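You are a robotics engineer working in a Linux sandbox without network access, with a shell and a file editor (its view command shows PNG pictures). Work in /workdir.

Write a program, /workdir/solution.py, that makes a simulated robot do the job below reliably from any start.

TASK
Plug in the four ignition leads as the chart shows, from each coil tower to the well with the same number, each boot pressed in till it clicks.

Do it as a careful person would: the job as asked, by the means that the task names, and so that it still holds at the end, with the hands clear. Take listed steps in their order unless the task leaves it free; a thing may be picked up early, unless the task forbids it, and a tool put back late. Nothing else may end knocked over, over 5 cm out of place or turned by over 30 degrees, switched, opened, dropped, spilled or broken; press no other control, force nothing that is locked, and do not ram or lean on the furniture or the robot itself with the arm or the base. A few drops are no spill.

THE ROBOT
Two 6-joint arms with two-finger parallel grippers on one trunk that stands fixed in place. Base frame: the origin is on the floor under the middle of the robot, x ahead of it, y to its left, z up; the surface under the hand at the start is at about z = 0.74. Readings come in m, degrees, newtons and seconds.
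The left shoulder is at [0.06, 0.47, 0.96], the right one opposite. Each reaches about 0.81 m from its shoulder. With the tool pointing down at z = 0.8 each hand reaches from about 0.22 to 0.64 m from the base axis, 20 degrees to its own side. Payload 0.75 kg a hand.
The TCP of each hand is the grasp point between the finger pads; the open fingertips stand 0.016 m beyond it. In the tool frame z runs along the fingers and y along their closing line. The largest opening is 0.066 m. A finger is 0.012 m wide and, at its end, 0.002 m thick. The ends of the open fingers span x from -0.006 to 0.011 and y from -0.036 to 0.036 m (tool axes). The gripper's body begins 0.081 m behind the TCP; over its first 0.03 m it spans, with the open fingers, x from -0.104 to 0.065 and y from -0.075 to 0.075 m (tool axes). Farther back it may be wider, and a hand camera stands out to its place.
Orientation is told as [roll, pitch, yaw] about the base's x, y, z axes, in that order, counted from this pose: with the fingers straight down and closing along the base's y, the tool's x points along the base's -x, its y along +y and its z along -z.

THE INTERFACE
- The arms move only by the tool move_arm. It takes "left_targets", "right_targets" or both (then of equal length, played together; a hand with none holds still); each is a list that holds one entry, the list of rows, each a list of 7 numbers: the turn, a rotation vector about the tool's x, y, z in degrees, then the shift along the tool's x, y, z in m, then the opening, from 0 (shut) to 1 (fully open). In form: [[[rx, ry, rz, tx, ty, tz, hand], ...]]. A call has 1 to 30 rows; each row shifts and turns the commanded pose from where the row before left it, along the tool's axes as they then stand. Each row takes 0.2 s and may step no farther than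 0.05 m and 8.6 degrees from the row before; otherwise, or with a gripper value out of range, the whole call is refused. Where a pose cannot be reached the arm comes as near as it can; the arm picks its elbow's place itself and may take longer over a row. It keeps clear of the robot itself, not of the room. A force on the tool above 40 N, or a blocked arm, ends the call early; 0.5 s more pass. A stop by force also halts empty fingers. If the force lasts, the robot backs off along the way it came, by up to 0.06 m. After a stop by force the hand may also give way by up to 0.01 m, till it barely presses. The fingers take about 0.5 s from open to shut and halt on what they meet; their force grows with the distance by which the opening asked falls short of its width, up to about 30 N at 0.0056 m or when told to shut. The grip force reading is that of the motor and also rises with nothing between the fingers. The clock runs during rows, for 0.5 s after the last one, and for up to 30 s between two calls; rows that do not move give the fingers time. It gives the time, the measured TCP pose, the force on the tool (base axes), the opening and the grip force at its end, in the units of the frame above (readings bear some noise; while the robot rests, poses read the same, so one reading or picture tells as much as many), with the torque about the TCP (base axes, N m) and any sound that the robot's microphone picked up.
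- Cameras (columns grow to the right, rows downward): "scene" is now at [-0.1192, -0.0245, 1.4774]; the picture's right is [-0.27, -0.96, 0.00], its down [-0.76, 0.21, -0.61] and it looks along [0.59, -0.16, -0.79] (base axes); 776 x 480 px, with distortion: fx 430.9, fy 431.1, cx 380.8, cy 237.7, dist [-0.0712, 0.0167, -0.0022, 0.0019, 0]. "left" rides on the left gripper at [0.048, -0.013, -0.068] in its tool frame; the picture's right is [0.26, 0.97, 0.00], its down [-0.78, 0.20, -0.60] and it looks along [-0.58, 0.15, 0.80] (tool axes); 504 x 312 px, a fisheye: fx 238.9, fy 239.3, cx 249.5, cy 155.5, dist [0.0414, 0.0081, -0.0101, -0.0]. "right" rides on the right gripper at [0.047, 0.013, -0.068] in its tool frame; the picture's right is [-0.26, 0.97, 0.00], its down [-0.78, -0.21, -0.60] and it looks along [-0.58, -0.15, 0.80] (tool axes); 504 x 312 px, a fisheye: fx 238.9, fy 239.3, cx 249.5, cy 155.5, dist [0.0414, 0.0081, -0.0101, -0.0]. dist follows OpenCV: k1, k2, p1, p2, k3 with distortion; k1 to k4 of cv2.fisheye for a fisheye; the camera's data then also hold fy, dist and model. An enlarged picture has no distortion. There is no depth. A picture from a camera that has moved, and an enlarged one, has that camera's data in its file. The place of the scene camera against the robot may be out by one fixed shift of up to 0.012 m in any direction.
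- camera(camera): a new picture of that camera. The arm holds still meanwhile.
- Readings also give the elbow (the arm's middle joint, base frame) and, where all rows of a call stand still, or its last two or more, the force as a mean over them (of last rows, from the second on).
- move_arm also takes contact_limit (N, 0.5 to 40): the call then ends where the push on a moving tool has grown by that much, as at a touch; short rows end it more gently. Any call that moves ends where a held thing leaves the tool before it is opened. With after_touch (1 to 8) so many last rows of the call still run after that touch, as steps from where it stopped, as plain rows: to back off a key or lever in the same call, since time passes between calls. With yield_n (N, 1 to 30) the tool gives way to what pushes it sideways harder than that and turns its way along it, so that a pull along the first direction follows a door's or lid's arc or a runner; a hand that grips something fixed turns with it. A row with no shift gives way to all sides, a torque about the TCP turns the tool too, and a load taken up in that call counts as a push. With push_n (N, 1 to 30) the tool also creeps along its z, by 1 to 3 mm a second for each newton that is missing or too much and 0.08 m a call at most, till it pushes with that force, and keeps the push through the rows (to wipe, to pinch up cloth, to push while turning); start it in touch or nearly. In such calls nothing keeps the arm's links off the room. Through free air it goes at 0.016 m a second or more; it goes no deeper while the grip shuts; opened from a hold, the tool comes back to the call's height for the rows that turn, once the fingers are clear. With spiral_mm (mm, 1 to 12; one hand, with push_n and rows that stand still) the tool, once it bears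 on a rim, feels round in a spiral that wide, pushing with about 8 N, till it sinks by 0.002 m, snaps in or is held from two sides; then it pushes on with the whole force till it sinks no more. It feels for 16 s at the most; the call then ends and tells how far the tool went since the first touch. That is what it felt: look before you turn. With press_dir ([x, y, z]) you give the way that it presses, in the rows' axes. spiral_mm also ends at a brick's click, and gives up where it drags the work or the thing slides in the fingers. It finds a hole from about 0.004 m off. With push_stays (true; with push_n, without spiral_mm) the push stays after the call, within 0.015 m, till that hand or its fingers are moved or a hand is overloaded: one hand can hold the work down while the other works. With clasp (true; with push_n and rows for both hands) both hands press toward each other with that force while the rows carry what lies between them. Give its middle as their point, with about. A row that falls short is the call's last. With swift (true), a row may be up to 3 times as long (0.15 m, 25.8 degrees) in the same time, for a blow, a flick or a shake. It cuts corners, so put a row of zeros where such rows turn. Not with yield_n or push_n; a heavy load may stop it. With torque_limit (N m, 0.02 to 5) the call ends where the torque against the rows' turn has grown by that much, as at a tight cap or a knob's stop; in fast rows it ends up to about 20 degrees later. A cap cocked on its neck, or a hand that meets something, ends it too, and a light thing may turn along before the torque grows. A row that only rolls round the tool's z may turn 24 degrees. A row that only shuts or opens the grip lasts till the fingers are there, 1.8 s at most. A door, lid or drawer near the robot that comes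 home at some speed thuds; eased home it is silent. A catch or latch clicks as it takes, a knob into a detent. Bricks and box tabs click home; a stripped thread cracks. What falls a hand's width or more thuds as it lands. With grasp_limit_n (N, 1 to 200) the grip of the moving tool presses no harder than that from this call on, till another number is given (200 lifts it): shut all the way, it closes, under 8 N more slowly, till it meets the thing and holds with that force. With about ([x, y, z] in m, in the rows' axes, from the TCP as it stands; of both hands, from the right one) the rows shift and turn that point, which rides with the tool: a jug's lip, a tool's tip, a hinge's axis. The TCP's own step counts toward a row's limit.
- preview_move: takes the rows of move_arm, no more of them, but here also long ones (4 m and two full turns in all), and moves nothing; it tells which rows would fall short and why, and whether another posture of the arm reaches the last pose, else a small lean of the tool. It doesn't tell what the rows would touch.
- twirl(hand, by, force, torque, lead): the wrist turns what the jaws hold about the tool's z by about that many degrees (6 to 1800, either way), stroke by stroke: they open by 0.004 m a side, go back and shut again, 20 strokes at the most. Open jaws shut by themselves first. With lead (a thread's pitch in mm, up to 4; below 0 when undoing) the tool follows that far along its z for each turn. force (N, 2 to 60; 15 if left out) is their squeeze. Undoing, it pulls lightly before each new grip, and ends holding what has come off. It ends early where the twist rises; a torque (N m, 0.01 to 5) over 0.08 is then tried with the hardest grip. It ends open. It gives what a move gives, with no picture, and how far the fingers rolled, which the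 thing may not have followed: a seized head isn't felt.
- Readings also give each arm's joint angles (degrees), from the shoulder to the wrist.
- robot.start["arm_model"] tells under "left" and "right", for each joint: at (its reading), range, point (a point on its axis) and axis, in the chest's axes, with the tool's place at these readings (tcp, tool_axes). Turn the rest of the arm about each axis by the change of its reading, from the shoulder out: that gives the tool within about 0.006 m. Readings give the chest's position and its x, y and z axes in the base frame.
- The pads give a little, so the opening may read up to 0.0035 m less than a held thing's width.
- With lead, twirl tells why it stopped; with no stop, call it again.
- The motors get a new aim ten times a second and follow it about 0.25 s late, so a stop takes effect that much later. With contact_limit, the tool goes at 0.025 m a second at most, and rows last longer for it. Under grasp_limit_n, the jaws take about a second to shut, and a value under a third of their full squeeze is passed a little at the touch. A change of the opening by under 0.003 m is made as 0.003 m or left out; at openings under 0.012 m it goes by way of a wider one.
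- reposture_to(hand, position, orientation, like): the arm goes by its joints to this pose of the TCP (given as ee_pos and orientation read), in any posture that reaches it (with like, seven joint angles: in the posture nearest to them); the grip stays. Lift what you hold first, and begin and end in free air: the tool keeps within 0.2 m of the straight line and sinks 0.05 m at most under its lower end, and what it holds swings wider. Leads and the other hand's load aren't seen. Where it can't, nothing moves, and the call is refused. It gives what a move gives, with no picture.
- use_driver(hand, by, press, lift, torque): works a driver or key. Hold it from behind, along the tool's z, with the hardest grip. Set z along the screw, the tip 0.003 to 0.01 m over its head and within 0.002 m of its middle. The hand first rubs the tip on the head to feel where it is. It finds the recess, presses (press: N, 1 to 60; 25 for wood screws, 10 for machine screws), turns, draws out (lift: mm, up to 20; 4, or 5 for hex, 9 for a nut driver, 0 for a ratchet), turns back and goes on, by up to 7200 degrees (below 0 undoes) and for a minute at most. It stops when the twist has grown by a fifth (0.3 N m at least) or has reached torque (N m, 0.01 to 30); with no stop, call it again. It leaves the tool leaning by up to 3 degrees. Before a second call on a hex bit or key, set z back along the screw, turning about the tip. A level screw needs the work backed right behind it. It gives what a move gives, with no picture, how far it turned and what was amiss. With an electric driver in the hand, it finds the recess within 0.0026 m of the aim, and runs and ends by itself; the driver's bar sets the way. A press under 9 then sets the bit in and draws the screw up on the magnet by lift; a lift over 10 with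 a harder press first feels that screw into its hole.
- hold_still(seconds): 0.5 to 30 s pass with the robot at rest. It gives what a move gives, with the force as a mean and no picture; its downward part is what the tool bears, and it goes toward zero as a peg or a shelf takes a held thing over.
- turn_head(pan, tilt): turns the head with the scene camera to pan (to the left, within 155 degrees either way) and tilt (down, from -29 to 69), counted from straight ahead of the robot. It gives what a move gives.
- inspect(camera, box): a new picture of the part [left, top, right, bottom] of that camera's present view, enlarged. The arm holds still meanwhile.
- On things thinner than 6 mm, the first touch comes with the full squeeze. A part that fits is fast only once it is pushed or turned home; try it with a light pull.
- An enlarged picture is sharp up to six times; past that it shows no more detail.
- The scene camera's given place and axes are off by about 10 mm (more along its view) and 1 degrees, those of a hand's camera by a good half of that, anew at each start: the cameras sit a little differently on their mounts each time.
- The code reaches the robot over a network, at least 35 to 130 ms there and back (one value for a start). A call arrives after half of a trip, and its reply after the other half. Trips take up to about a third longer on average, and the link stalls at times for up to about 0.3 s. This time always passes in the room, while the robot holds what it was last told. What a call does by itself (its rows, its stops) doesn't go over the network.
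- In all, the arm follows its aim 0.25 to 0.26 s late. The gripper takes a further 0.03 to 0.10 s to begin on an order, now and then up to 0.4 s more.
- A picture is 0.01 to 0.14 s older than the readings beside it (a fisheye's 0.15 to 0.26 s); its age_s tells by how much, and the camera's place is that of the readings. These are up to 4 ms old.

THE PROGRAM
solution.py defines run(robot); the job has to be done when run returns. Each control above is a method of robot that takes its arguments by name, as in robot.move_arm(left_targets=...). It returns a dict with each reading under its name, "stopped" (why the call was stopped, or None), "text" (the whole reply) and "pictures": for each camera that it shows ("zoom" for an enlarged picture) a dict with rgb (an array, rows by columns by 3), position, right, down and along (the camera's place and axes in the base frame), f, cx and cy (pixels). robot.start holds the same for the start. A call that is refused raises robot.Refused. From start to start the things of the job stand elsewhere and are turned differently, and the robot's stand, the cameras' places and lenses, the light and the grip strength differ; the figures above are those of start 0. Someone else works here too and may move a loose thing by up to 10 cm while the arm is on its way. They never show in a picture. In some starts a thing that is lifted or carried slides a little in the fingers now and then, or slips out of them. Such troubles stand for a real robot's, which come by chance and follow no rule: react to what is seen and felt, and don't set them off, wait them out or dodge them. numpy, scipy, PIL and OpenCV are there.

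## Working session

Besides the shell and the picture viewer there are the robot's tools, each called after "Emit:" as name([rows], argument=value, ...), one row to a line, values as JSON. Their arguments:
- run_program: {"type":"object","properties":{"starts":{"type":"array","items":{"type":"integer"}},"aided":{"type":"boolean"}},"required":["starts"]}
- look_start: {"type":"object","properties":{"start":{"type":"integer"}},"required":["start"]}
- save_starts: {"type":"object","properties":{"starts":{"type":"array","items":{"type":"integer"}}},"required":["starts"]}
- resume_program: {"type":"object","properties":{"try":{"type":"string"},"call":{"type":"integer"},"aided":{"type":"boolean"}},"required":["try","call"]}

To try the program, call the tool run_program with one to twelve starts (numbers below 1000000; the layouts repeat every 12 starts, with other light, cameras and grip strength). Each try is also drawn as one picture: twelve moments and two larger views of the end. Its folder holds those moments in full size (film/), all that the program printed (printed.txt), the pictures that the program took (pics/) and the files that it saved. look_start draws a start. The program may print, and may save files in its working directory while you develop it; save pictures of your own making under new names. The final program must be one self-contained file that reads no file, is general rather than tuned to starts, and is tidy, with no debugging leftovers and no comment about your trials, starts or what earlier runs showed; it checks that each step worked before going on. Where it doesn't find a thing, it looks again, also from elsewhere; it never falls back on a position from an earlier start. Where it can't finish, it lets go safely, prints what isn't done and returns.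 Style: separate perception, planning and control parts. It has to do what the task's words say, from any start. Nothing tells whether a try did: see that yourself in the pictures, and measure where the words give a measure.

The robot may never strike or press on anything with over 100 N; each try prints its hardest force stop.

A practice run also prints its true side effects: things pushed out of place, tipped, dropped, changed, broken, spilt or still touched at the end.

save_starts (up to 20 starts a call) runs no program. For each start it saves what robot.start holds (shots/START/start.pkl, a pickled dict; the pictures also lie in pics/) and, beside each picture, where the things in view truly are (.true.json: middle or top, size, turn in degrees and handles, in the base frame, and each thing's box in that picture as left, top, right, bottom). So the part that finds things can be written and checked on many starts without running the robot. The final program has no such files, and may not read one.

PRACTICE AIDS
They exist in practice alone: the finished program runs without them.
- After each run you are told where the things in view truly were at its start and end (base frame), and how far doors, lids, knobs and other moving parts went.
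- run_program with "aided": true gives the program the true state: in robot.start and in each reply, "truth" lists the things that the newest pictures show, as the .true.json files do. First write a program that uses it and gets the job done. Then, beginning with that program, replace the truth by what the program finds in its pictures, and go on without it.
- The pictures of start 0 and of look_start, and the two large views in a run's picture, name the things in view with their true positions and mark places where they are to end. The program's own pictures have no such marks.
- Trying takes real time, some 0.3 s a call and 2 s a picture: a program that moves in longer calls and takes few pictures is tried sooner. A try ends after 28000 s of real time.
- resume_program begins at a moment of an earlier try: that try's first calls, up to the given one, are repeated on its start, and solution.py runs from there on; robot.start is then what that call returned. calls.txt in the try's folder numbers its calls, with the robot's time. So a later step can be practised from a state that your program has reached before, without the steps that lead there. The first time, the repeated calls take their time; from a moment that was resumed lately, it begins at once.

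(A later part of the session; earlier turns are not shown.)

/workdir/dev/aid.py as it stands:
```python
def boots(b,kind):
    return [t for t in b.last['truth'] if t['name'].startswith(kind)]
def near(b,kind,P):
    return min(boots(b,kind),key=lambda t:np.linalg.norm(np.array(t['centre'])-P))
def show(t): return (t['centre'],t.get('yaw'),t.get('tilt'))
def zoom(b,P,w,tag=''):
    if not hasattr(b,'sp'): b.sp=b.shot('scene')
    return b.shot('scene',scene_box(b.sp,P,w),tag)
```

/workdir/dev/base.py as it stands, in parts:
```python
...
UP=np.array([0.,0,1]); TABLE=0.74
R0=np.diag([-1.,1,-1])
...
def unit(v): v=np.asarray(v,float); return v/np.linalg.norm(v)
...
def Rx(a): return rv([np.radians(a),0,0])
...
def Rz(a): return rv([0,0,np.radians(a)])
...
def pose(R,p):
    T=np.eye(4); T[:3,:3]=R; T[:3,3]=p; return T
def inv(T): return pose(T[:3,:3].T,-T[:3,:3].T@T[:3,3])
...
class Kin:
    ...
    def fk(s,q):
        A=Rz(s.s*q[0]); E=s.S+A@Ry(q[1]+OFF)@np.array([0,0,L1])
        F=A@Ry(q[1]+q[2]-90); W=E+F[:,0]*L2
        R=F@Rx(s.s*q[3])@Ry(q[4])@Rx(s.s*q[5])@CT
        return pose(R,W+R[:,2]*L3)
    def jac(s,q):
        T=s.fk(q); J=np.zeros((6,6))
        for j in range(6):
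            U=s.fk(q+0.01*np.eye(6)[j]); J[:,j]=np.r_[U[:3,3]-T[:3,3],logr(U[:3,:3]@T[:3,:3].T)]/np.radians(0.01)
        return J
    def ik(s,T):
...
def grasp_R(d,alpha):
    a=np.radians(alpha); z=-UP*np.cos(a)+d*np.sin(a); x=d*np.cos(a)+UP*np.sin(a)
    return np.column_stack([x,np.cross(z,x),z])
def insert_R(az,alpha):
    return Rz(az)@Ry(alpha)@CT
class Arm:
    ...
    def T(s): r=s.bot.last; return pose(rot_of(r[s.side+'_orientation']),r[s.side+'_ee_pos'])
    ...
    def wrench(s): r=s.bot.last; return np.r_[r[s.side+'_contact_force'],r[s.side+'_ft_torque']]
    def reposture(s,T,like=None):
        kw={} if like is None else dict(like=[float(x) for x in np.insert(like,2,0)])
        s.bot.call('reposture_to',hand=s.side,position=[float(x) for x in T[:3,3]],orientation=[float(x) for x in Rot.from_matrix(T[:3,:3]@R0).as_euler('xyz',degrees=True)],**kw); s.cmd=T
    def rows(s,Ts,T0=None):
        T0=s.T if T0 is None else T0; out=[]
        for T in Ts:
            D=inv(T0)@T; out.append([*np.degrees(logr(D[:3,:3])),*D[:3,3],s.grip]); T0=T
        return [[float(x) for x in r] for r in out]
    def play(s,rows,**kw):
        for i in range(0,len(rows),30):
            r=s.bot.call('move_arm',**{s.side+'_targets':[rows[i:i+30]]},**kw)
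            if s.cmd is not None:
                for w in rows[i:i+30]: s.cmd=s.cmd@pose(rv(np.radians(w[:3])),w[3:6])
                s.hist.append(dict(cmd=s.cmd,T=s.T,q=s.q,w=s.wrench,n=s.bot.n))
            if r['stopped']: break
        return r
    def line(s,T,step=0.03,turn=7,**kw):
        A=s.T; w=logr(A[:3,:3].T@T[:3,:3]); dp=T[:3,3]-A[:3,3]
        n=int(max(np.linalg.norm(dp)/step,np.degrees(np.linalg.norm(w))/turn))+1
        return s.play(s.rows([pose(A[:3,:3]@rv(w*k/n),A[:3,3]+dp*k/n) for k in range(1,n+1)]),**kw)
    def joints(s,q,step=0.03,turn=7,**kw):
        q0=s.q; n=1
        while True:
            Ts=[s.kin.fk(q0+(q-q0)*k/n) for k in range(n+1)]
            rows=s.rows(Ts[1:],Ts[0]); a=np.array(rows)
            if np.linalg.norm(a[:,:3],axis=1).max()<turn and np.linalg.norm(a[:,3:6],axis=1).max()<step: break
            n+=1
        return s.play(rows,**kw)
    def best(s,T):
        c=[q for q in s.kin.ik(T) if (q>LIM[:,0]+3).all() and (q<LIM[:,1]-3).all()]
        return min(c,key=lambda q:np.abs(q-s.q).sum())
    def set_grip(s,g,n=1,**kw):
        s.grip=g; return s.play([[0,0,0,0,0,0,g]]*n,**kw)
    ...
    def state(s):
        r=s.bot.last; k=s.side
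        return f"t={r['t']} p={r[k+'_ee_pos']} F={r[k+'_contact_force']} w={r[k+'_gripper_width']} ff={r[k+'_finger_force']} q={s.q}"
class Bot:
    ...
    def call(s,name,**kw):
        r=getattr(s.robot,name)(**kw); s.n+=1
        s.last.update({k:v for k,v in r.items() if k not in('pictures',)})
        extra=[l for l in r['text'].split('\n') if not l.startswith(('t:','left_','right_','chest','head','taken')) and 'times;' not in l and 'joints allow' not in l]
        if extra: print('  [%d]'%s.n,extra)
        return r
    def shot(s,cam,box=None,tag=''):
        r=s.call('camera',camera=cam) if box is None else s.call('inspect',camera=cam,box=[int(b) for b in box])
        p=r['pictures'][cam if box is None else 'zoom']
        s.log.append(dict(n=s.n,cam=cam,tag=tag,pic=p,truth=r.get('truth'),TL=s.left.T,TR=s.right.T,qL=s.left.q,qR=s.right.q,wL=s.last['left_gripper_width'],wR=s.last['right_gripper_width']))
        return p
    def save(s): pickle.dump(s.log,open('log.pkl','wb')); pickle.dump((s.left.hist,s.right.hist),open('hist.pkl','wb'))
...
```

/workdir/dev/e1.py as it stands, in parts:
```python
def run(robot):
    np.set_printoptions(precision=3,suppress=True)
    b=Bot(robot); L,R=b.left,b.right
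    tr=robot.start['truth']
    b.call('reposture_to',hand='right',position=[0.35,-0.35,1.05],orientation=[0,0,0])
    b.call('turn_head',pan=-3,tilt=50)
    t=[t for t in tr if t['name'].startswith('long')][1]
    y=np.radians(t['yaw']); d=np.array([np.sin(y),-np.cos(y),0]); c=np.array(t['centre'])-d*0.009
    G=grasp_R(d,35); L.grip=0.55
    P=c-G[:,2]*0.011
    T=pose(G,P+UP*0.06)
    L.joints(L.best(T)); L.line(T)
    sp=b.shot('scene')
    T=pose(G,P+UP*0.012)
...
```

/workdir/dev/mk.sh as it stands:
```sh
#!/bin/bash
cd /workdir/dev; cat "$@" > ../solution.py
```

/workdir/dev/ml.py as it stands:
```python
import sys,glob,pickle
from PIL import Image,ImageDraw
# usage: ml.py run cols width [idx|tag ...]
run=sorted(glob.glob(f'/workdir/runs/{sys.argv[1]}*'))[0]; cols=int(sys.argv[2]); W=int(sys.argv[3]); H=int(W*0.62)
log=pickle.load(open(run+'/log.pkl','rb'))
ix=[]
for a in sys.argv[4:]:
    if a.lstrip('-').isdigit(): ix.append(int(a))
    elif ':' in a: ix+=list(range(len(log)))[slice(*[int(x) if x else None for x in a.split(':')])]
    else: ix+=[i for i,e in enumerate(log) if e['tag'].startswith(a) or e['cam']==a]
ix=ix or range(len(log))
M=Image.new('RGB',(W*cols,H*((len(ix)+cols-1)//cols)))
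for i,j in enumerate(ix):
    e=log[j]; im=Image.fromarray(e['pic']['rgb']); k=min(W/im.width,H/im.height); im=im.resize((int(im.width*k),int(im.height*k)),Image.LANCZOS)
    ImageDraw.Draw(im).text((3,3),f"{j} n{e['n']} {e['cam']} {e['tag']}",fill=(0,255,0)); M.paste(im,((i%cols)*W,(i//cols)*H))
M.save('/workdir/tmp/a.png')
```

```bash
cd /workdir/dev && sed -i "s/'chest','head','taken'/'chest','head','taken','stops so far'/" base.py && cat > idn.py <<'E'
exec(open('base.py').read()); import sys,glob
np.set_printoptions(precision=2,suppress=True,linewidth=200)
for run in sorted(glob.glob('../runs/%s*'%sys.argv[1])):
  H=pickle.load(open(run+'/hist.pkl','rb'))
  for side,h in zip(('left','right'),H):
    k=Kin(side); D=[];Q=[];M=[]
    for e in h[:38]:
        qc=min(k.ik(e['cmd']),key=lambda q:np.abs(q-e['q']).sum()); qm=min(k.ik(e['T']),key=lambda q:np.abs(q-e['q']).sum())
        D.append(qc-qm); Q.append(-k.jac(qm).T@e['w']); M.append(qm)
    D=np.array(D);Q=np.array(Q);M=np.array(M)
    print(run,side,'K Nm/deg',np.array([np.polyfit(D[:,j],Q[:,j],1) for j in range(6)]).T.round(3).tolist())
    if side=='left' and run.endswith('0'):
        for i in list(range(1,10))+list(range(14,38)): print(i,M[i]-M[i-1],D[i],Q[i],((h[i]['T']-h[i]['cmd'])[:3,3]*1000).round(1))
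E
python3 idn.py 008
```

```text
../runs/008_start0 left K Nm/deg [[0.596, 0.99, 0.758, -0.056, 0.226, 0.01], [0.07, 1.281, 0.349, 0.029, -0.044, -0.005]]
1 [-0.32  0.03 -0.04  3.18 -1.71 -0.19] [-0.41 -0.85 -0.45  0.75 -0.1  -0.04] [ 0.08  0.31  0.08  0.03 -0.07  0.03] [ -5.3  -1.2 -13.5]
2 [-0.32 -0.01 -0.46  0.54  0.08 -0.98] [-0.28 -1.59 -0.84  0.83 -0.16 -0.74] [-0.39 -0.01 -0.35  0.07 -0.24  0.03] [ -5.9   0.6 -24.3]
3 [-0.06  0.04 -0.18 -1.27  2.18  2.05] [-0.26 -1.72 -0.18  0.35  0.17 -0.19] [ 0.41 -0.07  0.23 -0.02  0.27 -0.01] [ -2.5  -0.8 -20. ]
4 [-1.84 -1.14  0.02  0.33 -2.07 -1.96] [-0.35 -2.21 -0.38 -0.27  0.08  0.2 ] [ 0.35 -0.54  0.4  -0.07  0.4  -0.04] [ -3.6  -2.3 -26. ]
5 [ 4.68 -0.06  0.03  4.19  0.77  0.79] [-0.2  -1.37 -0.62  0.46  0.17  0.29] [-0.4  -0.16  0.02  0.04 -0.02  0.06] [ -3.    0.5 -19.9]
6 [-2.7  -0.    0.09 -3.19 -3.34 -2.41] [-0.13 -1.9  -0.16 -0.22 -0.23  0.01] [ 0.36  0.02  0.64 -0.18  0.35 -0.08] [ -2.3  -1.2 -21.6]
7 [ 0.08 -0.   -0.08 -1.11  2.31  0.76] [ 0.22 -1.2  -0.35  0.87 -0.02 -0.39] [0.41 0.09 0.13 0.05 0.14 0.04] [  0.2   3.7 -16.7]
8 [ 0.76  0.92  0.06 -1.59  1.4   0.06] [ 0.13 -0.28  0.01  0.63 -0.02 -0.44] [ 0.42  0.23  0.24 -0.01  0.18  0.01] [ 0.8  1.9 -4. ]
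9 [ 0.02 -0.15  0.73  2.13 -3.55 -0.16] [ 0.4  -2.1  -0.13  0.09 -0.43  0.09] [ 0.94 -0.58  0.5   0.02  0.57  0.03] [  0.5   3.5 -23.9]
14 [ 0.2  -0.03  0.   -0.97  2.87  2.49] [ 0.33 -1.3  -0.88  0.25 -0.02  0.14] [ 0.2  -0.94 -0.99  0.24 -0.15  0.02] [ -1.2   5.2 -20.5]
15 [-0.    0.   -0.04 -0.01  0.14  0.09] [ 0.26 -1.23 -1.18 -0.07  0.02  0.42] [ 0.13 -0.64 -0.8   0.19 -0.15  0.  ] [ -2.5   5.  -21.3]
16 [-0.03 -0.02 -0.61 -0.48  0.24  0.5 ] [ 0.23 -1.13 -0.91  0.09 -0.04  0.27] [-0.61 -0.36 -0.93  0.13 -0.47 -0.  ] [ -1.9   4.2 -18.7]
17 [-0.01  0.02 -0.08 -0.21  0.15  0.2 ] [ 0.17 -1.08 -1.17 -0.02 -0.    0.43] [-0.13 -0.52 -0.92  0.18 -0.33  0.01] [ -3.1   4.2 -19.8]
18 [ 0.02 -0.02 -0.09 -0.12  0.12  0.1 ] [ 0.09 -0.98 -1.43 -0.22  0.06  0.69] [ 0.23  0.35 -0.21  0.08 -0.1   0.02] [ -4.3   3.9 -20.2]
19 [ 0.03 -0.01 -0.43 -0.41  0.1   0.63] [ 0.   -0.89 -1.34 -0.12  0.14  0.41] [-0.29 -0.5  -0.97  0.17 -0.4  -0.01] [ -4.3   3.1 -18.8]
20 [ 0.02  0.03 -0.27 -0.13  0.13  0.05] [-0.08 -0.85 -1.41 -0.3   0.2   0.71] [-0.34 -0.63 -0.91  0.16 -0.33  0.  ] [ -4.9   2.4 -18.5]
21 [-0.02 -0.01 -0.3  -0.34  0.27  0.42] [-0.12 -0.76 -1.46 -0.27  0.12  0.64] [-0.39 -0.04 -0.67  0.11 -0.4   0.01] [ -5.6   2.1 -18. ]
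22 [-0.01  0.05 -0.3  -0.31  0.11  0.31] [-0.18 -0.72 -1.52 -0.27  0.19  0.68] [-0.49  0.03 -0.55  0.05 -0.37 -0.02] [ -5.9   1.8 -18. ]
23 [ 0.   -0.01 -0.09 -0.13  0.03  0.1 ] [-0.12 -0.8  -1.07  0.17 -0.03  0.23] [ 0.13  0.2  -0.27  0.07 -0.18  0.01] [ -4.7   1.7 -16.5]
24 [-0.01 -0.01 -0.03  0.28 -0.08 -0.1 ] [-0.05 -0.87 -0.7   0.21 -0.14 -0.03] [ 0.22  0.63  0.14 -0.06 -0.04 -0.05] [ -3.3   1.4 -14.7]
25 [ 0.01 -0.02  0.02  0.14 -0.13 -0.11] [ 0.01 -0.93 -0.37  0.38 -0.19 -0.26] [ 0.33 -0.17 -0.1   0.02  0.04 -0.04] [ -2.    1.3 -13.4]
26 [-0.03 -0.02  0.08  0.55 -0.18 -0.57] [ 0.1  -1.   -0.1   0.14 -0.19 -0.05] [ 0.07  1.25  1.24 -0.3   0.27 -0.04] [ -0.4   1.2 -11.8]
27 [-0.01  0.03  0.32  0.29 -0.13 -0.36] [ 0.18 -1.11 -0.08  0.17 -0.25 -0.05] [ 0.18 -0.04  0.37 -0.08  0.2  -0.01] [ -0.    1.8 -12.9]
28 [ 0.    0.01  0.28  0.17 -0.2  -0.22] [ 0.25 -1.19 -0.02  0.33 -0.23 -0.19] [ 0.87 -0.19  0.29  0.01  0.39 -0.03] [  0.7   2.4 -13.6]
29 [ 0.01 -0.02  0.16  0.15 -0.16 -0.13] [ 0.3  -1.25  0.16  0.5  -0.25 -0.42] [-0.4   0.15  0.55 -0.18  0.11 -0.02] [  1.6   2.6 -13.2]
30 [ 0.06  0.    0.44  0.4  -0.22 -0.45] [ 0.31 -1.33  0.06  0.44 -0.2  -0.34] [ 0.11  0.71  1.08 -0.23  0.33 -0.02] [  1.4   2.9 -14.6]
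31 [ 24.48  -6.56   7.86 -55.4   12.86  63.95] [-0.15 -1.21 -1.58  0.14  0.58 -0.13] [ 0.02 -0.6  -0.56  0.04 -0.17  0.01] [ -5.2   6.5 -19.7]
32 [ -0.11  13.22   3.23   3.03 -17.62  -4.02] [-0.04 -0.48  0.36  0.3  -0.78 -0.1 ] [ 0.11  0.2   0.12  0.04  0.02 -0.  ] [-1.2  1.4 -3.5]
33 [ 0.01  0.85  0.07  0.12 -0.83 -0.07] [-0.05 -0.56  0.25  0.4  -0.67 -0.28] [-0.21  1.86  0.41 -0.1  -0.19 -0.04] [-1.5  2.1 -4.7]
34 [-0.07  0.01  0.01  0.32 -0.07 -0.34] [ 0.02  0.21  0.17  0.3  -1.3  -0.19] [ 0.23  5.47  0.25 -0.   -1.08 -0.03] [-1.3  2.   1.3]
35 [-0.01  0.01  0.04  0.03 -0.15  0.06] [ 0.03  1.    0.04  0.51 -1.85 -0.51] [ 0.04  8.82 -0.59  0.03 -2.3   0.01] [-1.1  1.9  7.2]
36 [ 0.15  0.01 -0.05  0.63  0.04 -0.5 ] [-0.13  1.78 -0.01  0.13 -2.57 -0.28] [ 0.16  0.09  0.16 -0.03  0.09 -0.04] [-3.   0.4 13.4]
37 [ 0.    0.08 -0.07 -0.18 -0.36  0.15] [-0.13  2.52 -0.07  0.55 -2.88 -0.71] [ 0.06  2.    0.04  0.01 -0.42  0.  ] [-1.9 -0.5 19.4]
../runs/008_start0 right K Nm/deg [[0.316, 1.233, 0.533, 0.031, 0.511, 0.007], [-0.053, 1.553, 0.269, 0.026, -0.173, -0.002]]
../runs/008_start6 left K Nm/deg [[0.92, 1.121, 0.976, -0.066, 0.239, 0.024], [0.133, 1.291, 0.607, 0.06, -0.094, 0.003]]
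../runs/008_start6 right K Nm/deg [[0.412, 1.128, 0.835, -0.033, 0.379, 0.022], [0.008, 1.198, 0.53, 0.028, -0.077, 0.004]]
```

```bash
cd /workdir/dev && cat >> aid.py <<'E'
def axis_of(t):
    y,k=np.radians(t['yaw']),np.radians(t['tilt'])
    return np.array([np.sin(y)*np.sin(k),-np.cos(y)*np.sin(k),np.cos(k)])
def qfine(A): return min(A.kin.ik(A.T),key=lambda q:np.abs(q-A.q).sum())
def jstep(A,dq,n=1):
    q=qfine(A); Ts=[A.kin.fk(q+dq*k/n) for k in range(n+1)]
    return A.play(A.rows(Ts[1:],Ts[0]))
def tipjac(A,tip):
    J=A.kin.jac(qfine(A)); r=A.T[:3,:3]@tip
    return np.vstack([J[:3]+np.cross(J[3:].T,r).T,J[3:]])*np.pi/180
def trim(A,tip,goal,tol=0.0005):
    for k in range(8):
        e=goal-(A.T@[*tip,1])[:3]
        if np.hypot(*e[:2])<tol: break
        J=tipjac(A,tip)[:,3:]
        dq=np.linalg.lstsq(np.vstack([J[:2],J[3:]*0.02]),np.r_[e[:2],0,0,0],rcond=None)[0]
        jstep(A,np.r_[0,0,0,dq])
    print('trim',k,e*1000)
E
cat > e3.py <<'E'
def run(robot):
    np.set_printoptions(precision=3,suppress=True)
    b=Bot(robot); L,R=b.left,b.right; L.grip=0
    W=np.array([0.5634,0.0045,0.814])
    zoom(b,W+UP*0.05,100)
    for h in (0.02,0.008,0.005):
        t=near(b,'long',L.T[:3,3]); 
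        L.line(pose(L.T[:3,:3],L.T[:3,3]+W+UP*(0.035+h)-t['centre']),step=0.01); 
        b.shot('left')
    t=near(b,'long',L.T[:3,3]); print(show(t))
    tip=(inv(L.T)@[*(t['centre']-UP*0.035),1])[:3]
    trim(L,tip,W)
    zoom(b,W+UP*0.03,65); print(show(near(b,'long',W)),L.state())
    dn=L.T[:3,:3].T@-UP
    L.play([[0,0,0,0,0,0,0]]*5,push_n=20,spiral_mm=5,press_dir=[float(x) for x in dn]); print(L.state())
    b.shot('left'); zoom(b,W+UP*0.03,65); print(show(near(b,'long',W)),show(near(b,'short',W)))
    L.set_grip(0.55,2); print(L.state())
    b.shot('left'); print(show(near(b,'long',W)),show(near(b,'short',W)))
    L.line(pose(L.T[:3,:3],L.T[:3,3]-L.T[:3,2]*0.10),step=0.02); b.call('hold_still',seconds=2)
    b.shot('left'); zoom(b,W+UP*0.08,130); print(show(near(b,'long',W)),show(near(b,'short',W)))
    b.save()
E
./mk.sh base.py cam.py aid.py e3.py
```

```text
(no output)
```

Emit:
resume_program(try="004_start0", call=25, aided=true)

```text
start 0: the program ran to its end; ended at 42 s after 21 calls; force stops 0; side effects: none; picture: runs/009_start0/film.png
truly, at the start (base frame, m): ignition lead middle [0.588, 0.286, 0.745]; long plug boot middle [0.568, 0.162, 0.75], turned -21.0 degrees; short coil boot middle [0.529, 0.184, 0.749], turned -11.0 degrees; ignition lead middle [0.419, 0.201, 0.745]; long plug boot middle [0.478, 0.09, 0.75], turned 16.0 degrees; short coil boot middle [0.433, 0.084, 0.749], turned 26.0 degrees; ignition lead middle [0.338, -0.379, 0.745]; long plug boot middle [0.403, -0.272, 0.75], turned -22.0 degrees; short coil boot middle [0.359, -0.264, 0.749], turned -20.0 degrees; ignition lead middle [0.56, -0.444, 0.745]; long plug boot middle [0.568, -0.319, 0.75], turned 5.0 degrees; short coil boot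 middle [0.526, -0.332, 0.749], turned 14.0 degrees
truly, at the end (base frame, m): ignition lead middle [0.591, 0.285, 0.745]; long plug boot middle [0.568, 0.162, 0.75], turned -19.0 degrees; short coil boot middle [0.549, 0.178, 0.749], turned 169.0 degrees; ignition lead middle [0.596, 0.01, 0.954]; long plug boot middle [0.564, 0.004, 0.836], turned 124.0 degrees; short coil boot middle [0.598, 0.024, 0.835], turned 122.0 degrees; ignition lead middle [0.338, -0.379, 0.745]; long plug boot middle [0.403, -0.272, 0.75], turned -22.0 degrees; short coil boot middle [0.359, -0.264, 0.749], turned -20.0 degrees; ignition lead middle [0.56, -0.444, 0.745]; long plug boot middle [0.568, -0.319, 0.75], turned 5.0 degrees; short coil boot middle [0.526, -0.332, 0.749], turned 14.0 degrees; ignition chart middle [0.804, -0.159, 0.873], turned -71.0 degrees
([0.564, 0.005, 0.853], 122.0, 1)
trim 3 [ 0.005  0.198 -3.5  ]
([0.563, 0.004, 0.853], 122.0, 1) t=30.5 p=[0.5637, 0.0053, 0.8697] F=[-1.6, 1.3, 1.3] w=0.0196 ff=30.3 q=[  36.    49.3   65.3 -120.3  -27.5  105. ]
  [13] ['the left tool went since the first touch: [-0.0001, -0.0007, -0.0131]', 'stopped in row 5 (left hand): it sank and bears again, or is held from two sides; the commanded pose is now the measured one']
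t=35.8 p=[0.5636, 0.0038, 0.8518] F=[-3.8, 4.1, 4.9] w=0.0196 ff=30.2 q=[  35.9   51.1   67.3 -107.5  -25.5   91.2]
([0.564, 0.003, 0.836], 124.0, 4) ([0.598, 0.023, 0.835], 122.0, 8)
t=37.6 p=[0.5635, 0.0038, 0.8518] F=[-0.7, -0.3, -0.5] w=0.0364 ff=0.0 q=[  35.9   51.1   67.2 -107.7  -25.5   91.3]
([0.564, 0.004, 0.836], 124.0, 2) ([0.598, 0.024, 0.835], 122.0, 7)
([0.564, 0.004, 0.836], 124.0, 2) ([0.598, 0.024, 0.835], 122.0, 7)
```

```bash
cd /workdir/dev && python3 ml.py 009 3 504 5:
```

```text
(no output)
```

View /workdir/tmp/a.png

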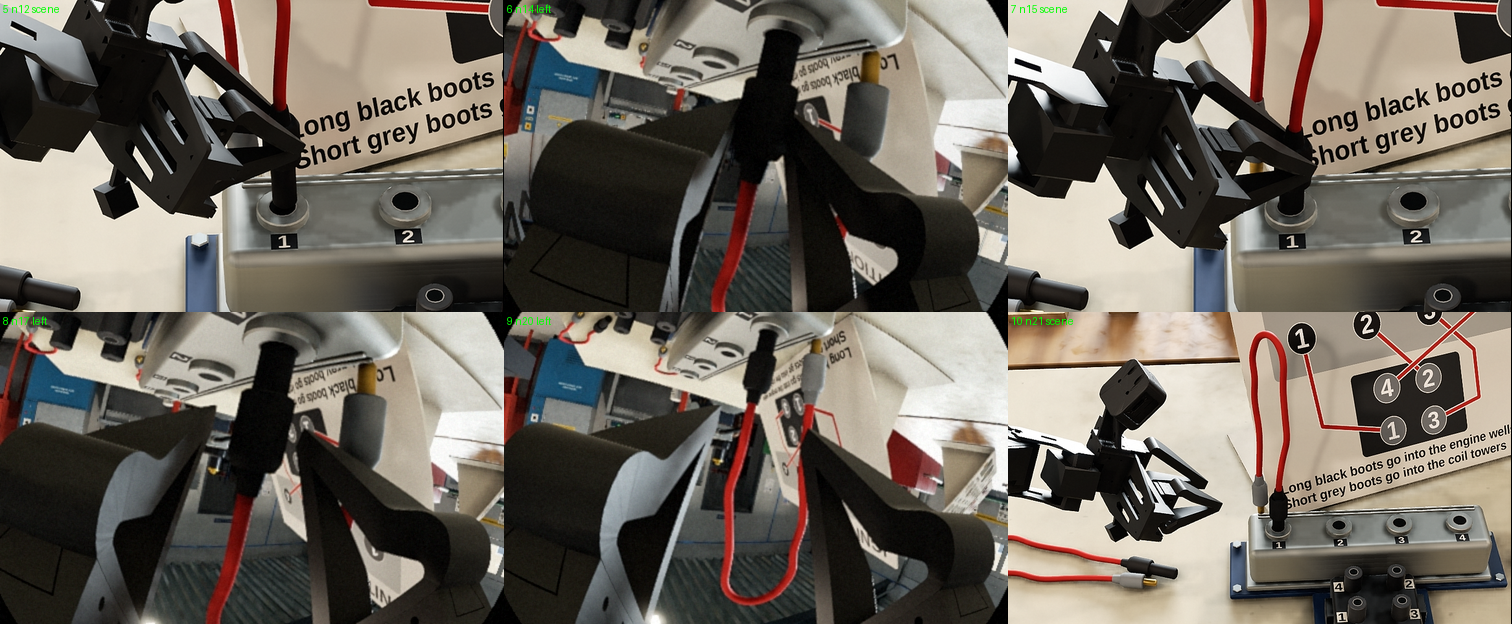

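```bash
cd /workdir/dev && sed -n '35,40p' ../runs/009_start0/calls.txt; cat > e3.py <<'E'
def run(robot):
    np.set_printoptions(precision=3,suppress=True)
    b=Bot(robot); L,R=b.left,b.right; L.grip=0
    W=np.array([0.5634,0.0045,0.814])
    zoom(b,W+UP*0.05,100)
    K=np.array([3,4.4,3.,1.5,2,1.0])
    T0=L.T
    for k in range(12):
        J=L.kin.jac(qfine(L)); dq=J.T@np.r_[0,0,-3.,0,0,0]/K
        jstep(L,dq,2)
        b.shot('left'); print(L.state(),L.wrench[3:],show(near(b,'long',W)))
        if b.last['left_contact_force'][2]>30: break
    zoom(b,W+UP*0.03,65)
    b.save()
E
./mk.sh base.py cam.py aid.py e3.py
```

```text
35 29.7 s move_arm
36 30.5 s move_arm
37 30.6 s inspect
38 35.8 s move_arm
39 35.9 s camera
40 36.0 s inspect
```

Emit:
resume_program(try="009_start0", call=38, aided=true)

```text
start 0: the program ran to its end; ended at 49 s after 27 calls; force stops 0; side effects: ig lead well is still touched; picture: runs/010_start0/film.png
truly, at the start (base frame, m): ignition lead middle [0.588, 0.286, 0.745]; long plug boot middle [0.568, 0.162, 0.75], turned -21.0 degrees; short coil boot middle [0.529, 0.184, 0.749], turned -11.0 degrees; ignition lead middle [0.419, 0.201, 0.745]; long plug boot middle [0.478, 0.09, 0.75], turned 16.0 degrees; short coil boot middle [0.433, 0.084, 0.749], turned 26.0 degrees; ignition lead middle [0.338, -0.379, 0.745]; long plug boot middle [0.403, -0.272, 0.75], turned -22.0 degrees; short coil boot middle [0.359, -0.264, 0.749], turned -20.0 degrees; ignition lead middle [0.56, -0.444, 0.745]; long plug boot middle [0.568, -0.319, 0.75], turned 5.0 degrees; short coil boot middle [0.526, -0.332, 0.749], turned 14.0 degrees
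truly, at the end (base frame, m): ignition lead middle [0.591, 0.285, 0.745]; long plug boot middle [0.568, 0.162, 0.75], turned -19.0 degrees; short coil boot middle [0.549, 0.178, 0.749], turned 169.0 degrees; ignition lead middle [0.58, 0.013, 0.948]; long plug boot middle [0.563, 0.006, 0.822], turned 125.0 degrees; short coil boot middle [0.595, 0.025, 0.835], turned 122.0 degrees; ignition lead middle [0.338, -0.379, 0.745]; long plug boot middle [0.403, -0.272, 0.75], turned -22.0 degrees; short coil boot middle [0.359, -0.264, 0.749], turned -20.0 degrees; ignition lead middle [0.56, -0.444, 0.745]; long plug boot middle [0.568, -0.319, 0.75], turned 5.0 degrees; short coil boot middle [0.526, -0.332, 0.749], turned 14.0 degrees; ignition chart middle [0.804, -0.159, 0.873], turned -71.0 degrees
t=36.9 p=[0.5635, 0.004, 0.8518] F=[0.1, -0.2, 3.1] w=0.0196 ff=30.0 q=[  35.9   51.1   67.1 -108.1  -25.7   91.9] [-0.16 -0.16  0.  ] ([0.564, 0.003, 0.836], 124.0, 4)
t=38.0 p=[0.5635, 0.0041, 0.8517] F=[-0.6, 1.0, 7.0] w=0.0196 ff=30.2 q=[  35.9   51.1   67.3 -107.5  -25.7   91.2] [-0.21 -0.16 -0.01] ([0.564, 0.004, 0.836], 124.0, 3)
t=39.0 p=[0.5635, 0.0043, 0.8516] F=[0.3, 0.2, 7.9] w=0.0196 ff=30.0 q=[  35.8   51.    67.3 -107.4  -25.7   91.3] [ 0.   -0.04 -0.02] ([0.564, 0.004, 0.836], 124.0, 3)
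t=40.0 p=[0.5635, 0.0044, 0.8507] F=[1.7, -1.8, 9.8] w=0.0196 ff=29.8 q=[  35.9   51.1   67.5 -107.2  -25.5   91.1] [-0.2  -0.16 -0.04] ([0.564, 0.004, 0.833], 124.0, 2)
t=41.0 p=[0.5628, 0.0058, 0.8453] F=[2.6, -2.5, 10.3] w=0.0196 ff=29.7 q=[  35.9   51.4   67.7 -106.6  -25.3   90.5] [-0.25 -0.2   0.03] ([0.563, 0.004, 0.829], 124.0, 1)
t=42.0 p=[0.5628, 0.0065, 0.8441] F=[5.1, -3.1, 14.2] w=0.0196 ff=30.1 q=[  35.8   51.4   67.9 -106.9  -25.3   90.9] [-0.17 -0.15 -0.01] ([0.563, 0.005, 0.829], 125.0, 0)
t=43.1 p=[0.5625, 0.0068, 0.8428] F=[5.1, -3.8, 14.9] w=0.0196 ff=30.2 q=[  35.8   51.5   67.9 -106.6  -25.4   90.4] [-0.21 -0.25  0.01] ([0.563, 0.005, 0.826], 125.0, 1)
t=44.1 p=[0.5619, 0.0074, 0.8402] F=[7.1, -6.9, 17.4] w=0.0196 ff=30.4 q=[  35.8   51.7   68.  -106.6  -25.1   90.6] [-0.22 -0.31 -0.02] ([0.563, 0.006, 0.824], 125.0, 1)
t=45.3 p=[0.5618, 0.0075, 0.8399] F=[8.6, -6.7, 20.8] w=0.0196 ff=29.7 q=[  35.8   51.6   68.2 -106.3  -25.1   90.2] [-0.24 -0.35 -0.05] ([0.563, 0.006, 0.824], 125.0, 1)
t=46.3 p=[0.5621, 0.0076, 0.8394] F=[10.8, -10.9, 22.9] w=0.0196 ff=29.8 q=[  35.9   51.6   68.2 -107.   -24.8   91.5] [-0.3  -0.31 -0.09] ([0.563, 0.006, 0.824], 125.0, 1)
t=47.3 p=[0.562, 0.0075, 0.8389] F=[13.0, -11.0, 20.9] w=0.0196 ff=30.4 q=[  35.9   51.6   68.2 -106.9  -24.7   91. ] [-0.21 -0.25 -0.01] ([0.563, 0.006, 0.823], 125.0, 1)
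t=48.6 p=[0.5618, 0.008, 0.8384] F=[19.1, -17.9, 29.0] w=0.0196 ff=30.7 q=[  35.9   51.7   68.4 -106.   -24.7   90.4] [-0.31 -0.42 -0.12] ([0.563, 0.006, 0.822], 125.0, 2)
```

```bash
cd /workdir/dev && python3 - <<'E'
exec(open('base.py').read())
np.set_printoptions(precision=2,suppress=True,linewidth=200)
import re
log=[e for e in pickle.load(open('../runs/010_start0/log.pkl','rb')) if e['cam']=='left']
ls=[l for l in open('../runs/010_start0/printed.txt') if l.startswith('t=')]
k=Kin('left'); K=np.array([3,4.4,3.,1.5,2,1.0]); cum=np.zeros(6); q0=None
for e,l in zip(log,ls):
    br=re.findall(r'\[([^\]]*)\]',l); F=np.array(eval(br[1])); M=np.array([float(x) for x in br[3].split()])
    q=min(k.ik(e['TL']),key=lambda q:np.abs(q-e['qL']).sum()); J=k.jac(q); cum+=J.T@np.r_[0,0,-3.,0,0,0]/K
    if q0 is None: q0=q
    print(cum-(q-q0),-J.T@np.r_[F,M],q-q0)
print(J)
E
```

```text
[ 0.    0.46  0.41 -0.15 -0.01  0.  ] [-0.05  2.36  1.54 -0.27 -0.08  0.07] [0. 0. 0. 0. 0. 0.]
[-0.    0.97  0.6  -1.12 -0.19  0.81] [ 0.21  4.9   2.86 -0.52 -0.05  0.05] [ 0.   -0.04  0.22  0.83  0.16 -0.81]
[ 0.03  1.43  1.   -1.29 -0.12  0.7 ] [ 0.22  5.42  3.3  -0.54 -0.12  0.04] [-0.03 -0.03  0.24  0.85  0.09 -0.7 ]
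[ 0.01  1.83  1.4  -1.32 -0.24  0.51] [-0.15  7.18  4.87 -0.86 -0.24  0.07] [-0.01  0.03  0.24  0.74  0.2  -0.51]
[ 0.01  2.03  1.29 -2.55 -0.61  1.66] [-0.02  7.72  5.42 -0.98 -0.37  0.05] [-0.01  0.29  0.76  1.83  0.57 -1.66]
[ 0.05  2.45  1.66 -2.39 -0.63  1.16] [ 0.8  10.55  7.53 -1.27 -0.75  0.06] [-0.05  0.34  0.79  1.52  0.58 -1.16]
[ 0.11  2.79  2.02 -2.87 -0.46  1.68] [ 0.46 11.18  8.02 -1.35 -0.73  0.11] [-0.11  0.45  0.84  1.86  0.41 -1.68]
[ 0.04  3.18  2.2  -2.92 -0.75  1.51] [-0.2  13.35  9.98 -1.64 -0.85  0.17] [-0.04  0.53  1.07  1.77  0.7  -1.51]
[ 0.05  3.63  2.55 -3.18 -0.77  1.65] [ 0.57 15.83 11.69 -1.88 -1.12  0.21] [-0.05  0.54  1.12  1.89  0.71 -1.65]
[-0.03  4.09  3.   -2.76 -1.07  0.6 ] [-0.57 17.78 13.66 -2.26 -1.17  0.18] [ 0.03  0.55  1.08  1.33  1.01 -0.6 ]
[-0.07  4.52  3.34 -3.08 -1.22  1.05] [ 0.48 16.55 13.23 -2.17 -1.59  0.12] [ 0.07  0.57  1.14  1.51  1.15 -1.05]
[-0.    4.99  3.56 -3.83 -1.14  1.44] [-0.28 23.32 19.05 -3.08 -2.03  0.27] [ 0.    0.56  1.33  2.12  1.06 -1.44]
[[-0.46 -0.1  -0.21  0.02  0.18  0.  ]
 [-0.5   0.07  0.15 -0.04  0.08  0.  ]
 [ 0.   -0.68 -0.41  0.07  0.    0.  ]
 [-0.    0.59  0.59 -0.7   0.23 -0.35]
 [ 0.    0.81  0.81  0.51 -0.51  0.75]
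 [-1.   -0.   -0.    0.5   0.83  0.55]]
```

```bash
cd /workdir/dev && grep -h "reach" ../runs/008_start0/printed.txt | head -3; cat > e4.py <<'E'
def run(robot):
    np.set_printoptions(precision=2,suppress=True,linewidth=200)
    b=Bot(robot); L,R=b.left,b.right
    A=L; s=-1; R.reposture(pose(R0,[0.30,-0.35,1.08]))
    T=pose(insert_R(s*70,35),[0.54,0.0,0.93]); q=A.best(T); A.joints(q); q0=qfine(A); c=0; out=[]
    for d in [1]*8+[-1]*14+[1]*10:
        jstep(A,np.ones(6)*d*0.2); c+=d*0.2
        q=qfine(A); out.append(np.r_[c,q-q0,-A.kin.jac(q).T@A.wrench])
    np.save('tri.npy',out)
E
./mk.sh base.py cam.py aid.py e4.py
```

```text
(no output)
```

Emit:
run_program(starts=[0])

```text
start 0: the program ran to its end; ended at 31 s after 34 calls; force stops 0; side effects: none; picture: runs/011_start0/film.png
truly, at the start (base frame, m): ignition lead middle [0.588, 0.286, 0.745]; long plug boot middle [0.568, 0.162, 0.75], turned -21.0 degrees; short coil boot middle [0.529, 0.184, 0.749], turned -11.0 degrees; ignition lead middle [0.419, 0.201, 0.745]; long plug boot middle [0.478, 0.09, 0.75], turned 16.0 degrees; short coil boot middle [0.433, 0.084, 0.749], turned 26.0 degrees; ignition lead middle [0.338, -0.379, 0.745]; long plug boot middle [0.403, -0.272, 0.75], turned -22.0 degrees; short coil boot middle [0.359, -0.264, 0.749], turned -20.0 degrees; ignition lead middle [0.56, -0.444, 0.745]; long plug boot middle [0.568, -0.319, 0.75], turned 5.0 degrees; short coil boot middle [0.526, -0.332, 0.749], turned 14.0 degrees
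truly, at the end (base frame, m): ignition lead middle [0.588, 0.286, 0.745]; long plug boot middle [0.568, 0.162, 0.75], turned -21.0 degrees; short coil boot middle [0.529, 0.184, 0.749], turned -11.0 degrees; ignition lead middle [0.419, 0.201, 0.745]; long plug boot middle [0.478, 0.09, 0.75], turned 16.0 degrees; short coil boot middle [0.433, 0.084, 0.749], turned 26.0 degrees; ignition lead middle [0.338, -0.379, 0.745]; long plug boot middle [0.403, -0.272, 0.75], turned -22.0 degrees; short coil boot middle [0.359, -0.264, 0.749], turned -20.0 degrees; ignition lead middle [0.56, -0.444, 0.745]; long plug boot middle [0.568, -0.319, 0.75], turned 5.0 degrees; short coil boot middle [0.526, -0.332, 0.749], turned 14.0 degrees; ignition chart middle [0.804, -0.159, 0.873], turned -71.0 degrees
```

```bash
cd /workdir/dev && python3 -c "
import numpy as np
np.set_printoptions(precision=2,suppress=True,linewidth=200)
print(np.load('../runs/011_start0/tri.npy'))"
```

```text
[[ 0.2  -0.01  0.47 -0.    0.05  0.1   0.19  0.35  0.23 -0.1   0.01 -0.04 -0.  ]
 [ 0.4   0.02  0.77  0.    0.46  0.26  0.19 -0.03  0.78  0.49 -0.04  0.08  0.03]
 [ 0.6   0.33  0.93  0.03  0.3   0.67  0.66 -0.01  0.48  0.28 -0.07  0.02 -0.  ]
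 [ 0.8   0.64  1.07  0.7   1.46  0.32  0.37 -0.16  0.29  0.12 -0.04 -0.07 -0.01]
 [ 1.    0.7   1.52  0.68  1.53  0.8   0.3   0.53 -0.15 -0.18  0.09  0.06 -0.  ]
 [ 1.2   0.97  1.59  0.82  1.1   0.93  1.11  0.16  1.01  0.74 -0.1   0.16  0.03]
 [ 1.4   1.05  1.77  1.25  1.68  1.29  1.03  0.18  0.73 -0.02  0.04 -0.15  0.04]
 [ 1.6   1.3   1.86  1.3   1.88  1.33  1.31  0.17  0.29  0.15  0.03  0.03  0.03]
 [ 1.4   1.34  1.84  1.38  1.6   1.39  1.39 -0.39  0.89  0.22 -0.12 -0.19 -0.03]
 [ 1.2   1.3   1.85  1.43  1.56  1.01  1.12 -0.13  0.19  0.01 -0.03 -0.11 -0.02]
 [ 1.    1.03  1.9   1.33  1.01  1.29  1.23 -0.28 -0.37 -0.8   0.09 -0.42 -0.04]
 [ 0.8   0.84  1.85  1.2   1.25  1.05  0.72 -0.15 -0.55 -0.53  0.11 -0.21  0.01]
 [ 0.6   0.82  1.93  0.92  0.28  0.84  0.84 -0.56 -0.8  -0.83  0.1  -0.39  0.  ]
 [ 0.4   0.57  1.89  0.75  0.76  0.33  0.53 -0.2   0.24  0.16 -0.02 -0.02  0.02]
 [ 0.2   0.33  1.9   0.58  0.45  0.35  0.42  0.06 -0.82 -0.8   0.12 -0.23 -0.04]
 [ 0.    0.08  1.86  0.38  0.3   0.2   0.08 -0.21 -0.92 -0.64  0.07 -0.14 -0.03]
 [-0.2  -0.12  1.88  0.14 -0.2   0.02  0.18 -0.65 -0.47 -0.32 -0.02 -0.19 -0.02]
 [-0.4  -0.3   1.51  0.17 -0.36 -0.25 -0.05 -0.46 -0.95 -0.63  0.04 -0.2  -0.04]
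 [-0.6  -0.32  1.39  0.05 -0.44 -0.71 -0.3  -0.55 -0.75 -0.52  0.   -0.21 -0.04]
 [-0.8  -0.81  1.07 -0.2   0.   -0.76 -1.21  0.17 -0.86 -0.33  0.09  0.08 -0.01]
 [-1.   -0.95  0.78 -0.11  0.02 -0.86 -1.43 -0.7  -0.63 -0.16 -0.04 -0.07 -0.  ]
 [-1.2  -1.08  0.59 -0.23 -0.23 -1.18 -1.66 -0.48 -1.01 -0.54  0.02 -0.14 -0.04]
 [-1.   -1.12  0.49 -0.1  -0.47 -1.05 -1.62  0.03 -0.85 -0.81  0.15 -0.23 -0.01]
 [-0.8  -1.09  0.55 -0.32 -0.74 -0.71 -1.14  0.24 -0.67 -0.64  0.21 -0.12  0.06]
 [-0.6  -0.99  0.52 -0.28 -0.5  -0.6  -0.89  0.83 -0.42 -0.57  0.25 -0.    0.05]
 [-0.4  -0.73  0.57 -0.36  0.41 -0.83 -1.01 -0.5   0.19  0.33 -0.1   0.03 -0.01]
 [-0.2  -0.5   0.51 -0.24 -0.35 -0.32 -0.11  0.5  -0.2  -0.37  0.14 -0.03  0.03]
 [-0.   -0.37  0.56 -0.3   0.    0.27 -0.21 -0.29  0.9   0.3  -0.08 -0.12  0.  ]
 [ 0.2  -0.15  0.57 -0.25  0.44  0.19 -0.14 -0.55  0.81  0.59 -0.17 -0.03 -0.02]
 [ 0.4   0.22  0.55  0.15  0.2   0.04  0.5  -0.17  0.37  0.34 -0.09  0.02 -0.01]
 [ 0.6   0.25  0.98  0.14  1.11  0.63  0.14  0.15  0.58  0.42 -0.08  0.07 -0.  ]
 [ 0.8   0.64  1.04  0.52  0.69  0.57  0.9  -0.09  0.41  0.46 -0.07  0.14  0.01]]
```

```bash
cd /workdir/dev && cat >> aid.py <<'E'
KJ=np.array([4.4,4.4,4.6,0.9,1.4,0.6])
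def press(A,top=30,say=None):
    b=A.bot; want=max(A.wrench[2],0)
    for k in range(25):
        w=A.wrench; want=min(w[2]+4,top)
        e=np.r_[0.6*w[:2],w[2]-want,0.3*w[3:]]
        r=jstep(A,A.kin.jac(qfine(A)).T@e/KJ,2)
        if say: say()
        if 'click' in r['text'] or r['stopped']: return True
        if A.wrench[2]>top-1.5: return False
E
cat > e3.py <<'E'
def run(robot):
    np.set_printoptions(precision=3,suppress=True)
    b=Bot(robot); L,R=b.left,b.right; L.grip=0
    W=np.array([0.5634,0.0045,0.814])
    zoom(b,W+UP*0.05,100)
    def say(): b.shot('left'); print(L.state()[:70],L.wrench[3:],show(near(b,'long',W)))
    press(L,33,say); print({k:v for k,v in b.last.items() if 'sound' in k or 'hear' in k},[k for k in b.last if not k.startswith(('left','right'))])
    zoom(b,W+UP*0.03,65)
    b.save()
E
./mk.sh base.py cam.py aid.py e3.py
```

```text
(no output)
```

Emit:
resume_program(try="009_start0", call=38, aided=true)

```text
start 0: the program ran to its end; ended at 50 s after 29 calls; force stops 0; side effects: ig lead well is still touched; picture: runs/012_start0/film.png
truly, at the start (base frame, m): ignition lead middle [0.588, 0.286, 0.745]; long plug boot middle [0.568, 0.162, 0.75], turned -21.0 degrees; short coil boot middle [0.529, 0.184, 0.749], turned -11.0 degrees; ignition lead middle [0.419, 0.201, 0.745]; long plug boot middle [0.478, 0.09, 0.75], turned 16.0 degrees; short coil boot middle [0.433, 0.084, 0.749], turned 26.0 degrees; ignition lead middle [0.338, -0.379, 0.745]; long plug boot middle [0.403, -0.272, 0.75], turned -22.0 degrees; short coil boot middle [0.359, -0.264, 0.749], turned -20.0 degrees; ignition lead middle [0.56, -0.444, 0.745]; long plug boot middle [0.568, -0.319, 0.75], turned 5.0 degrees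; short coil boot middle [0.526, -0.332, 0.749], turned 14.0 degrees
truly, at the end (base frame, m): ignition lead middle [0.591, 0.285, 0.745]; long plug boot middle [0.568, 0.162, 0.75], turned -19.0 degrees; short coil boot middle [0.549, 0.178, 0.749], turned 169.0 degrees; ignition lead middle [0.578, 0.009, 0.945]; long plug boot middle [0.563, 0.005, 0.817], turned 125.0 degrees; short coil boot middle [0.595, 0.025, 0.835], turned 122.0 degrees; ignition lead middle [0.338, -0.379, 0.745]; long plug boot middle [0.403, -0.272, 0.75], turned -22.0 degrees; short coil boot middle [0.359, -0.264, 0.749], turned -20.0 degrees; ignition lead middle [0.56, -0.444, 0.745]; long plug boot middle [0.568, -0.319, 0.75], turned 5.0 degrees; short coil boot middle [0.526, -0.332, 0.749], turned 14.0 degrees; ignition chart middle [0.804, -0.159, 0.873], turned -71.0 degrees
t=37.0 p=[0.5635, 0.0039, 0.8517] F=[0.5, -0.7, 6.6] w=0.0196 ff=30.0  [-0.2  -0.16 -0.05] ([0.564, 0.003, 0.836], 124.0, 4)
t=38.0 p=[0.5635, 0.0041, 0.8516] F=[-1.0, 1.0, 8.7] w=0.0196 ff=30.2  [-0.26 -0.07 -0.07] ([0.564, 0.003, 0.836], 124.0, 4)
t=39.1 p=[0.563, 0.005, 0.8493] F=[3.4, -3.0, 6.5] w=0.0196 ff=31.0 q= [-0.18 -0.19  0.03] ([0.563, 0.004, 0.83], 124.0, 2)
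t=40.2 p=[0.5628, 0.0055, 0.845] F=[-1.8, 2.2, 10.8] w=0.0196 ff=30.3  [ 0.06  0.09 -0.06] ([0.563, 0.004, 0.829], 124.0, 1)
t=41.2 p=[0.5626, 0.0056, 0.844] F=[0.3, -0.3, 14.9] w=0.0196 ff=30.2  [-0.03  0.05 -0.04] ([0.563, 0.004, 0.828], 124.0, 1)
t=42.3 p=[0.5623, 0.0065, 0.8392] F=[5.8, -3.5, 15.2] w=0.0196 ff=30.0 [-0.24 -0.19 -0.04] ([0.563, 0.005, 0.823], 124.0, 0)
t=43.3 p=[0.5622, 0.0069, 0.8368] F=[3.2, -4.0, 16.6] w=0.0196 ff=29.3 [-0.18 -0.07 -0.02] ([0.563, 0.005, 0.821], 124.0, 1)
  [17] ['heard: snap']
t=44.4 p=[0.5621, 0.0069, 0.8336] F=[7.8, -7.6, 17.3] w=0.0196 ff=30.2 [-0.32 -0.17 -0.04] ([0.563, 0.005, 0.818], 125.0, 1)
t=45.4 p=[0.5621, 0.0069, 0.8333] F=[5.1, -6.5, 17.3] w=0.0196 ff=29.9 [-0.2  -0.11 -0.06] ([0.563, 0.005, 0.817], 125.0, 1)
t=46.4 p=[0.5624, 0.0069, 0.8329] F=[-0.5, -0.1, 26.4] w=0.0196 ff=30. [-0.18 -0.06 -0.1 ] ([0.563, 0.005, 0.817], 125.0, 1)
t=47.5 p=[0.5624, 0.0068, 0.8328] F=[0.1, 0.9, 29.3] w=0.0196 ff=30.3  [-0.02  0.    0.01] ([0.563, 0.005, 0.817], 125.0, 1)
t=48.5 p=[0.5624, 0.0068, 0.8328] F=[3.0, -0.7, 28.6] w=0.0196 ff=30.5 [-0.04  0.1  -0.03] ([0.563, 0.005, 0.817], 125.0, 0)
t=49.5 p=[0.5625, 0.0069, 0.8328] F=[1.5, -2.8, 32.8] w=0.0196 ff=30.5 [-0.21  0.03 -0.05] ([0.563, 0.005, 0.817], 125.0, 0)
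{'heard': 'snap'} ['stopped', 'text', 't', 'the left tool went since the first touch', 'chest position', 'chest axes', 'head pan, tilt', 'stopped in row 5 (left hand)', 'truth', 'pictures', 'arm_model', 'taken', '3.84 times; it has an f, cx and cy of its own', 'heard']
```

```bash
cd /workdir/dev && python3 ml.py 012 2 640 -2 -1
```

```text
(no output)
```

View /workdir/tmp/a.png

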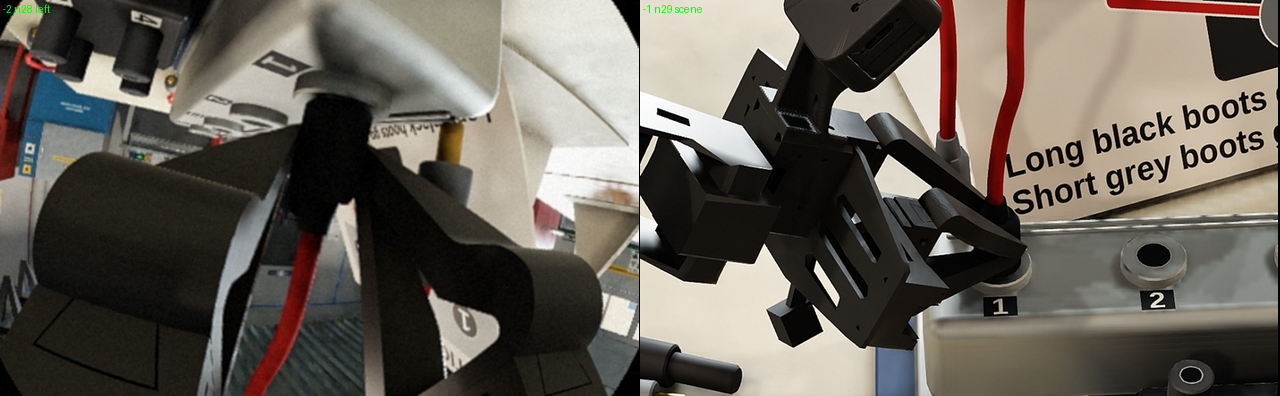

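```bash
cd /workdir/dev && cat >> aid.py <<'E'
def lying_dir(t,side):
    d=unit(axis_of(t)*[1,1,0]); return d if d[1]*side>0 else -d
def pick_truth(b,A,t,alpha=35):
    d=lying_dir(t,A.kin.s); c=np.array(t['centre'])-d*0.006
    G=grasp_R(d,alpha); A.grip=0.6; P=c-G[:,2]*0.006
    T=pose(G,P+UP*0.06); A.joints(A.best(T)); A.line(T)
    T=pose(G,P+UP*0.012); A.line(T,step=0.01); b.shot(A.side,tag='pre')
    A.line(pose(G,A.T[:3,3]*[0,0,1]+P*[1,1,0]-UP*0.03),step=0.002,contact_limit=4); print(A.state())
    A.set_grip(0,3); b.shot(A.side,tag='got'); print(A.state())
    A.line(pose(G,P+UP*0.14))
E
cat > e5.py <<'E'
def run(robot):
    np.set_printoptions(precision=3,suppress=True)
    b=Bot(robot); L,R=b.left,b.right
    R.reposture(pose(R0,[0.30,-0.35,1.08])); b.call('turn_head',pan=0,tilt=50); b.sp=b.shot('scene')
    t=min([t for t in boots(b,'short') if t['centre'][1]>0],key=lambda t:t['centre'][0])
    pick_truth(b,L,t)
    P=np.array([0.38,0.20,0.93]); az=-25
    for lean in (60,45,30,15,0,30):
        T=pose(Rz(az)@Rx(lean)@insert_R(0,35),P); q=L.best(T); L.joints(q); b.call('hold_still',seconds=1.5)
        zoom(b,P+UP*0.02,120,tag='p'); g=near(b,'short',P); k=near(b,'long',P)
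        print(lean,q,show(g),show(k),Rz(-az)@(np.array(k['centre'])-L.T[:3,3]),L.state()[-75:-45])
    b.shot('left',tag='p')
    b.save()
E
./mk.sh base.py cam.py aid.py e5.py
```

```text
(no output)
```

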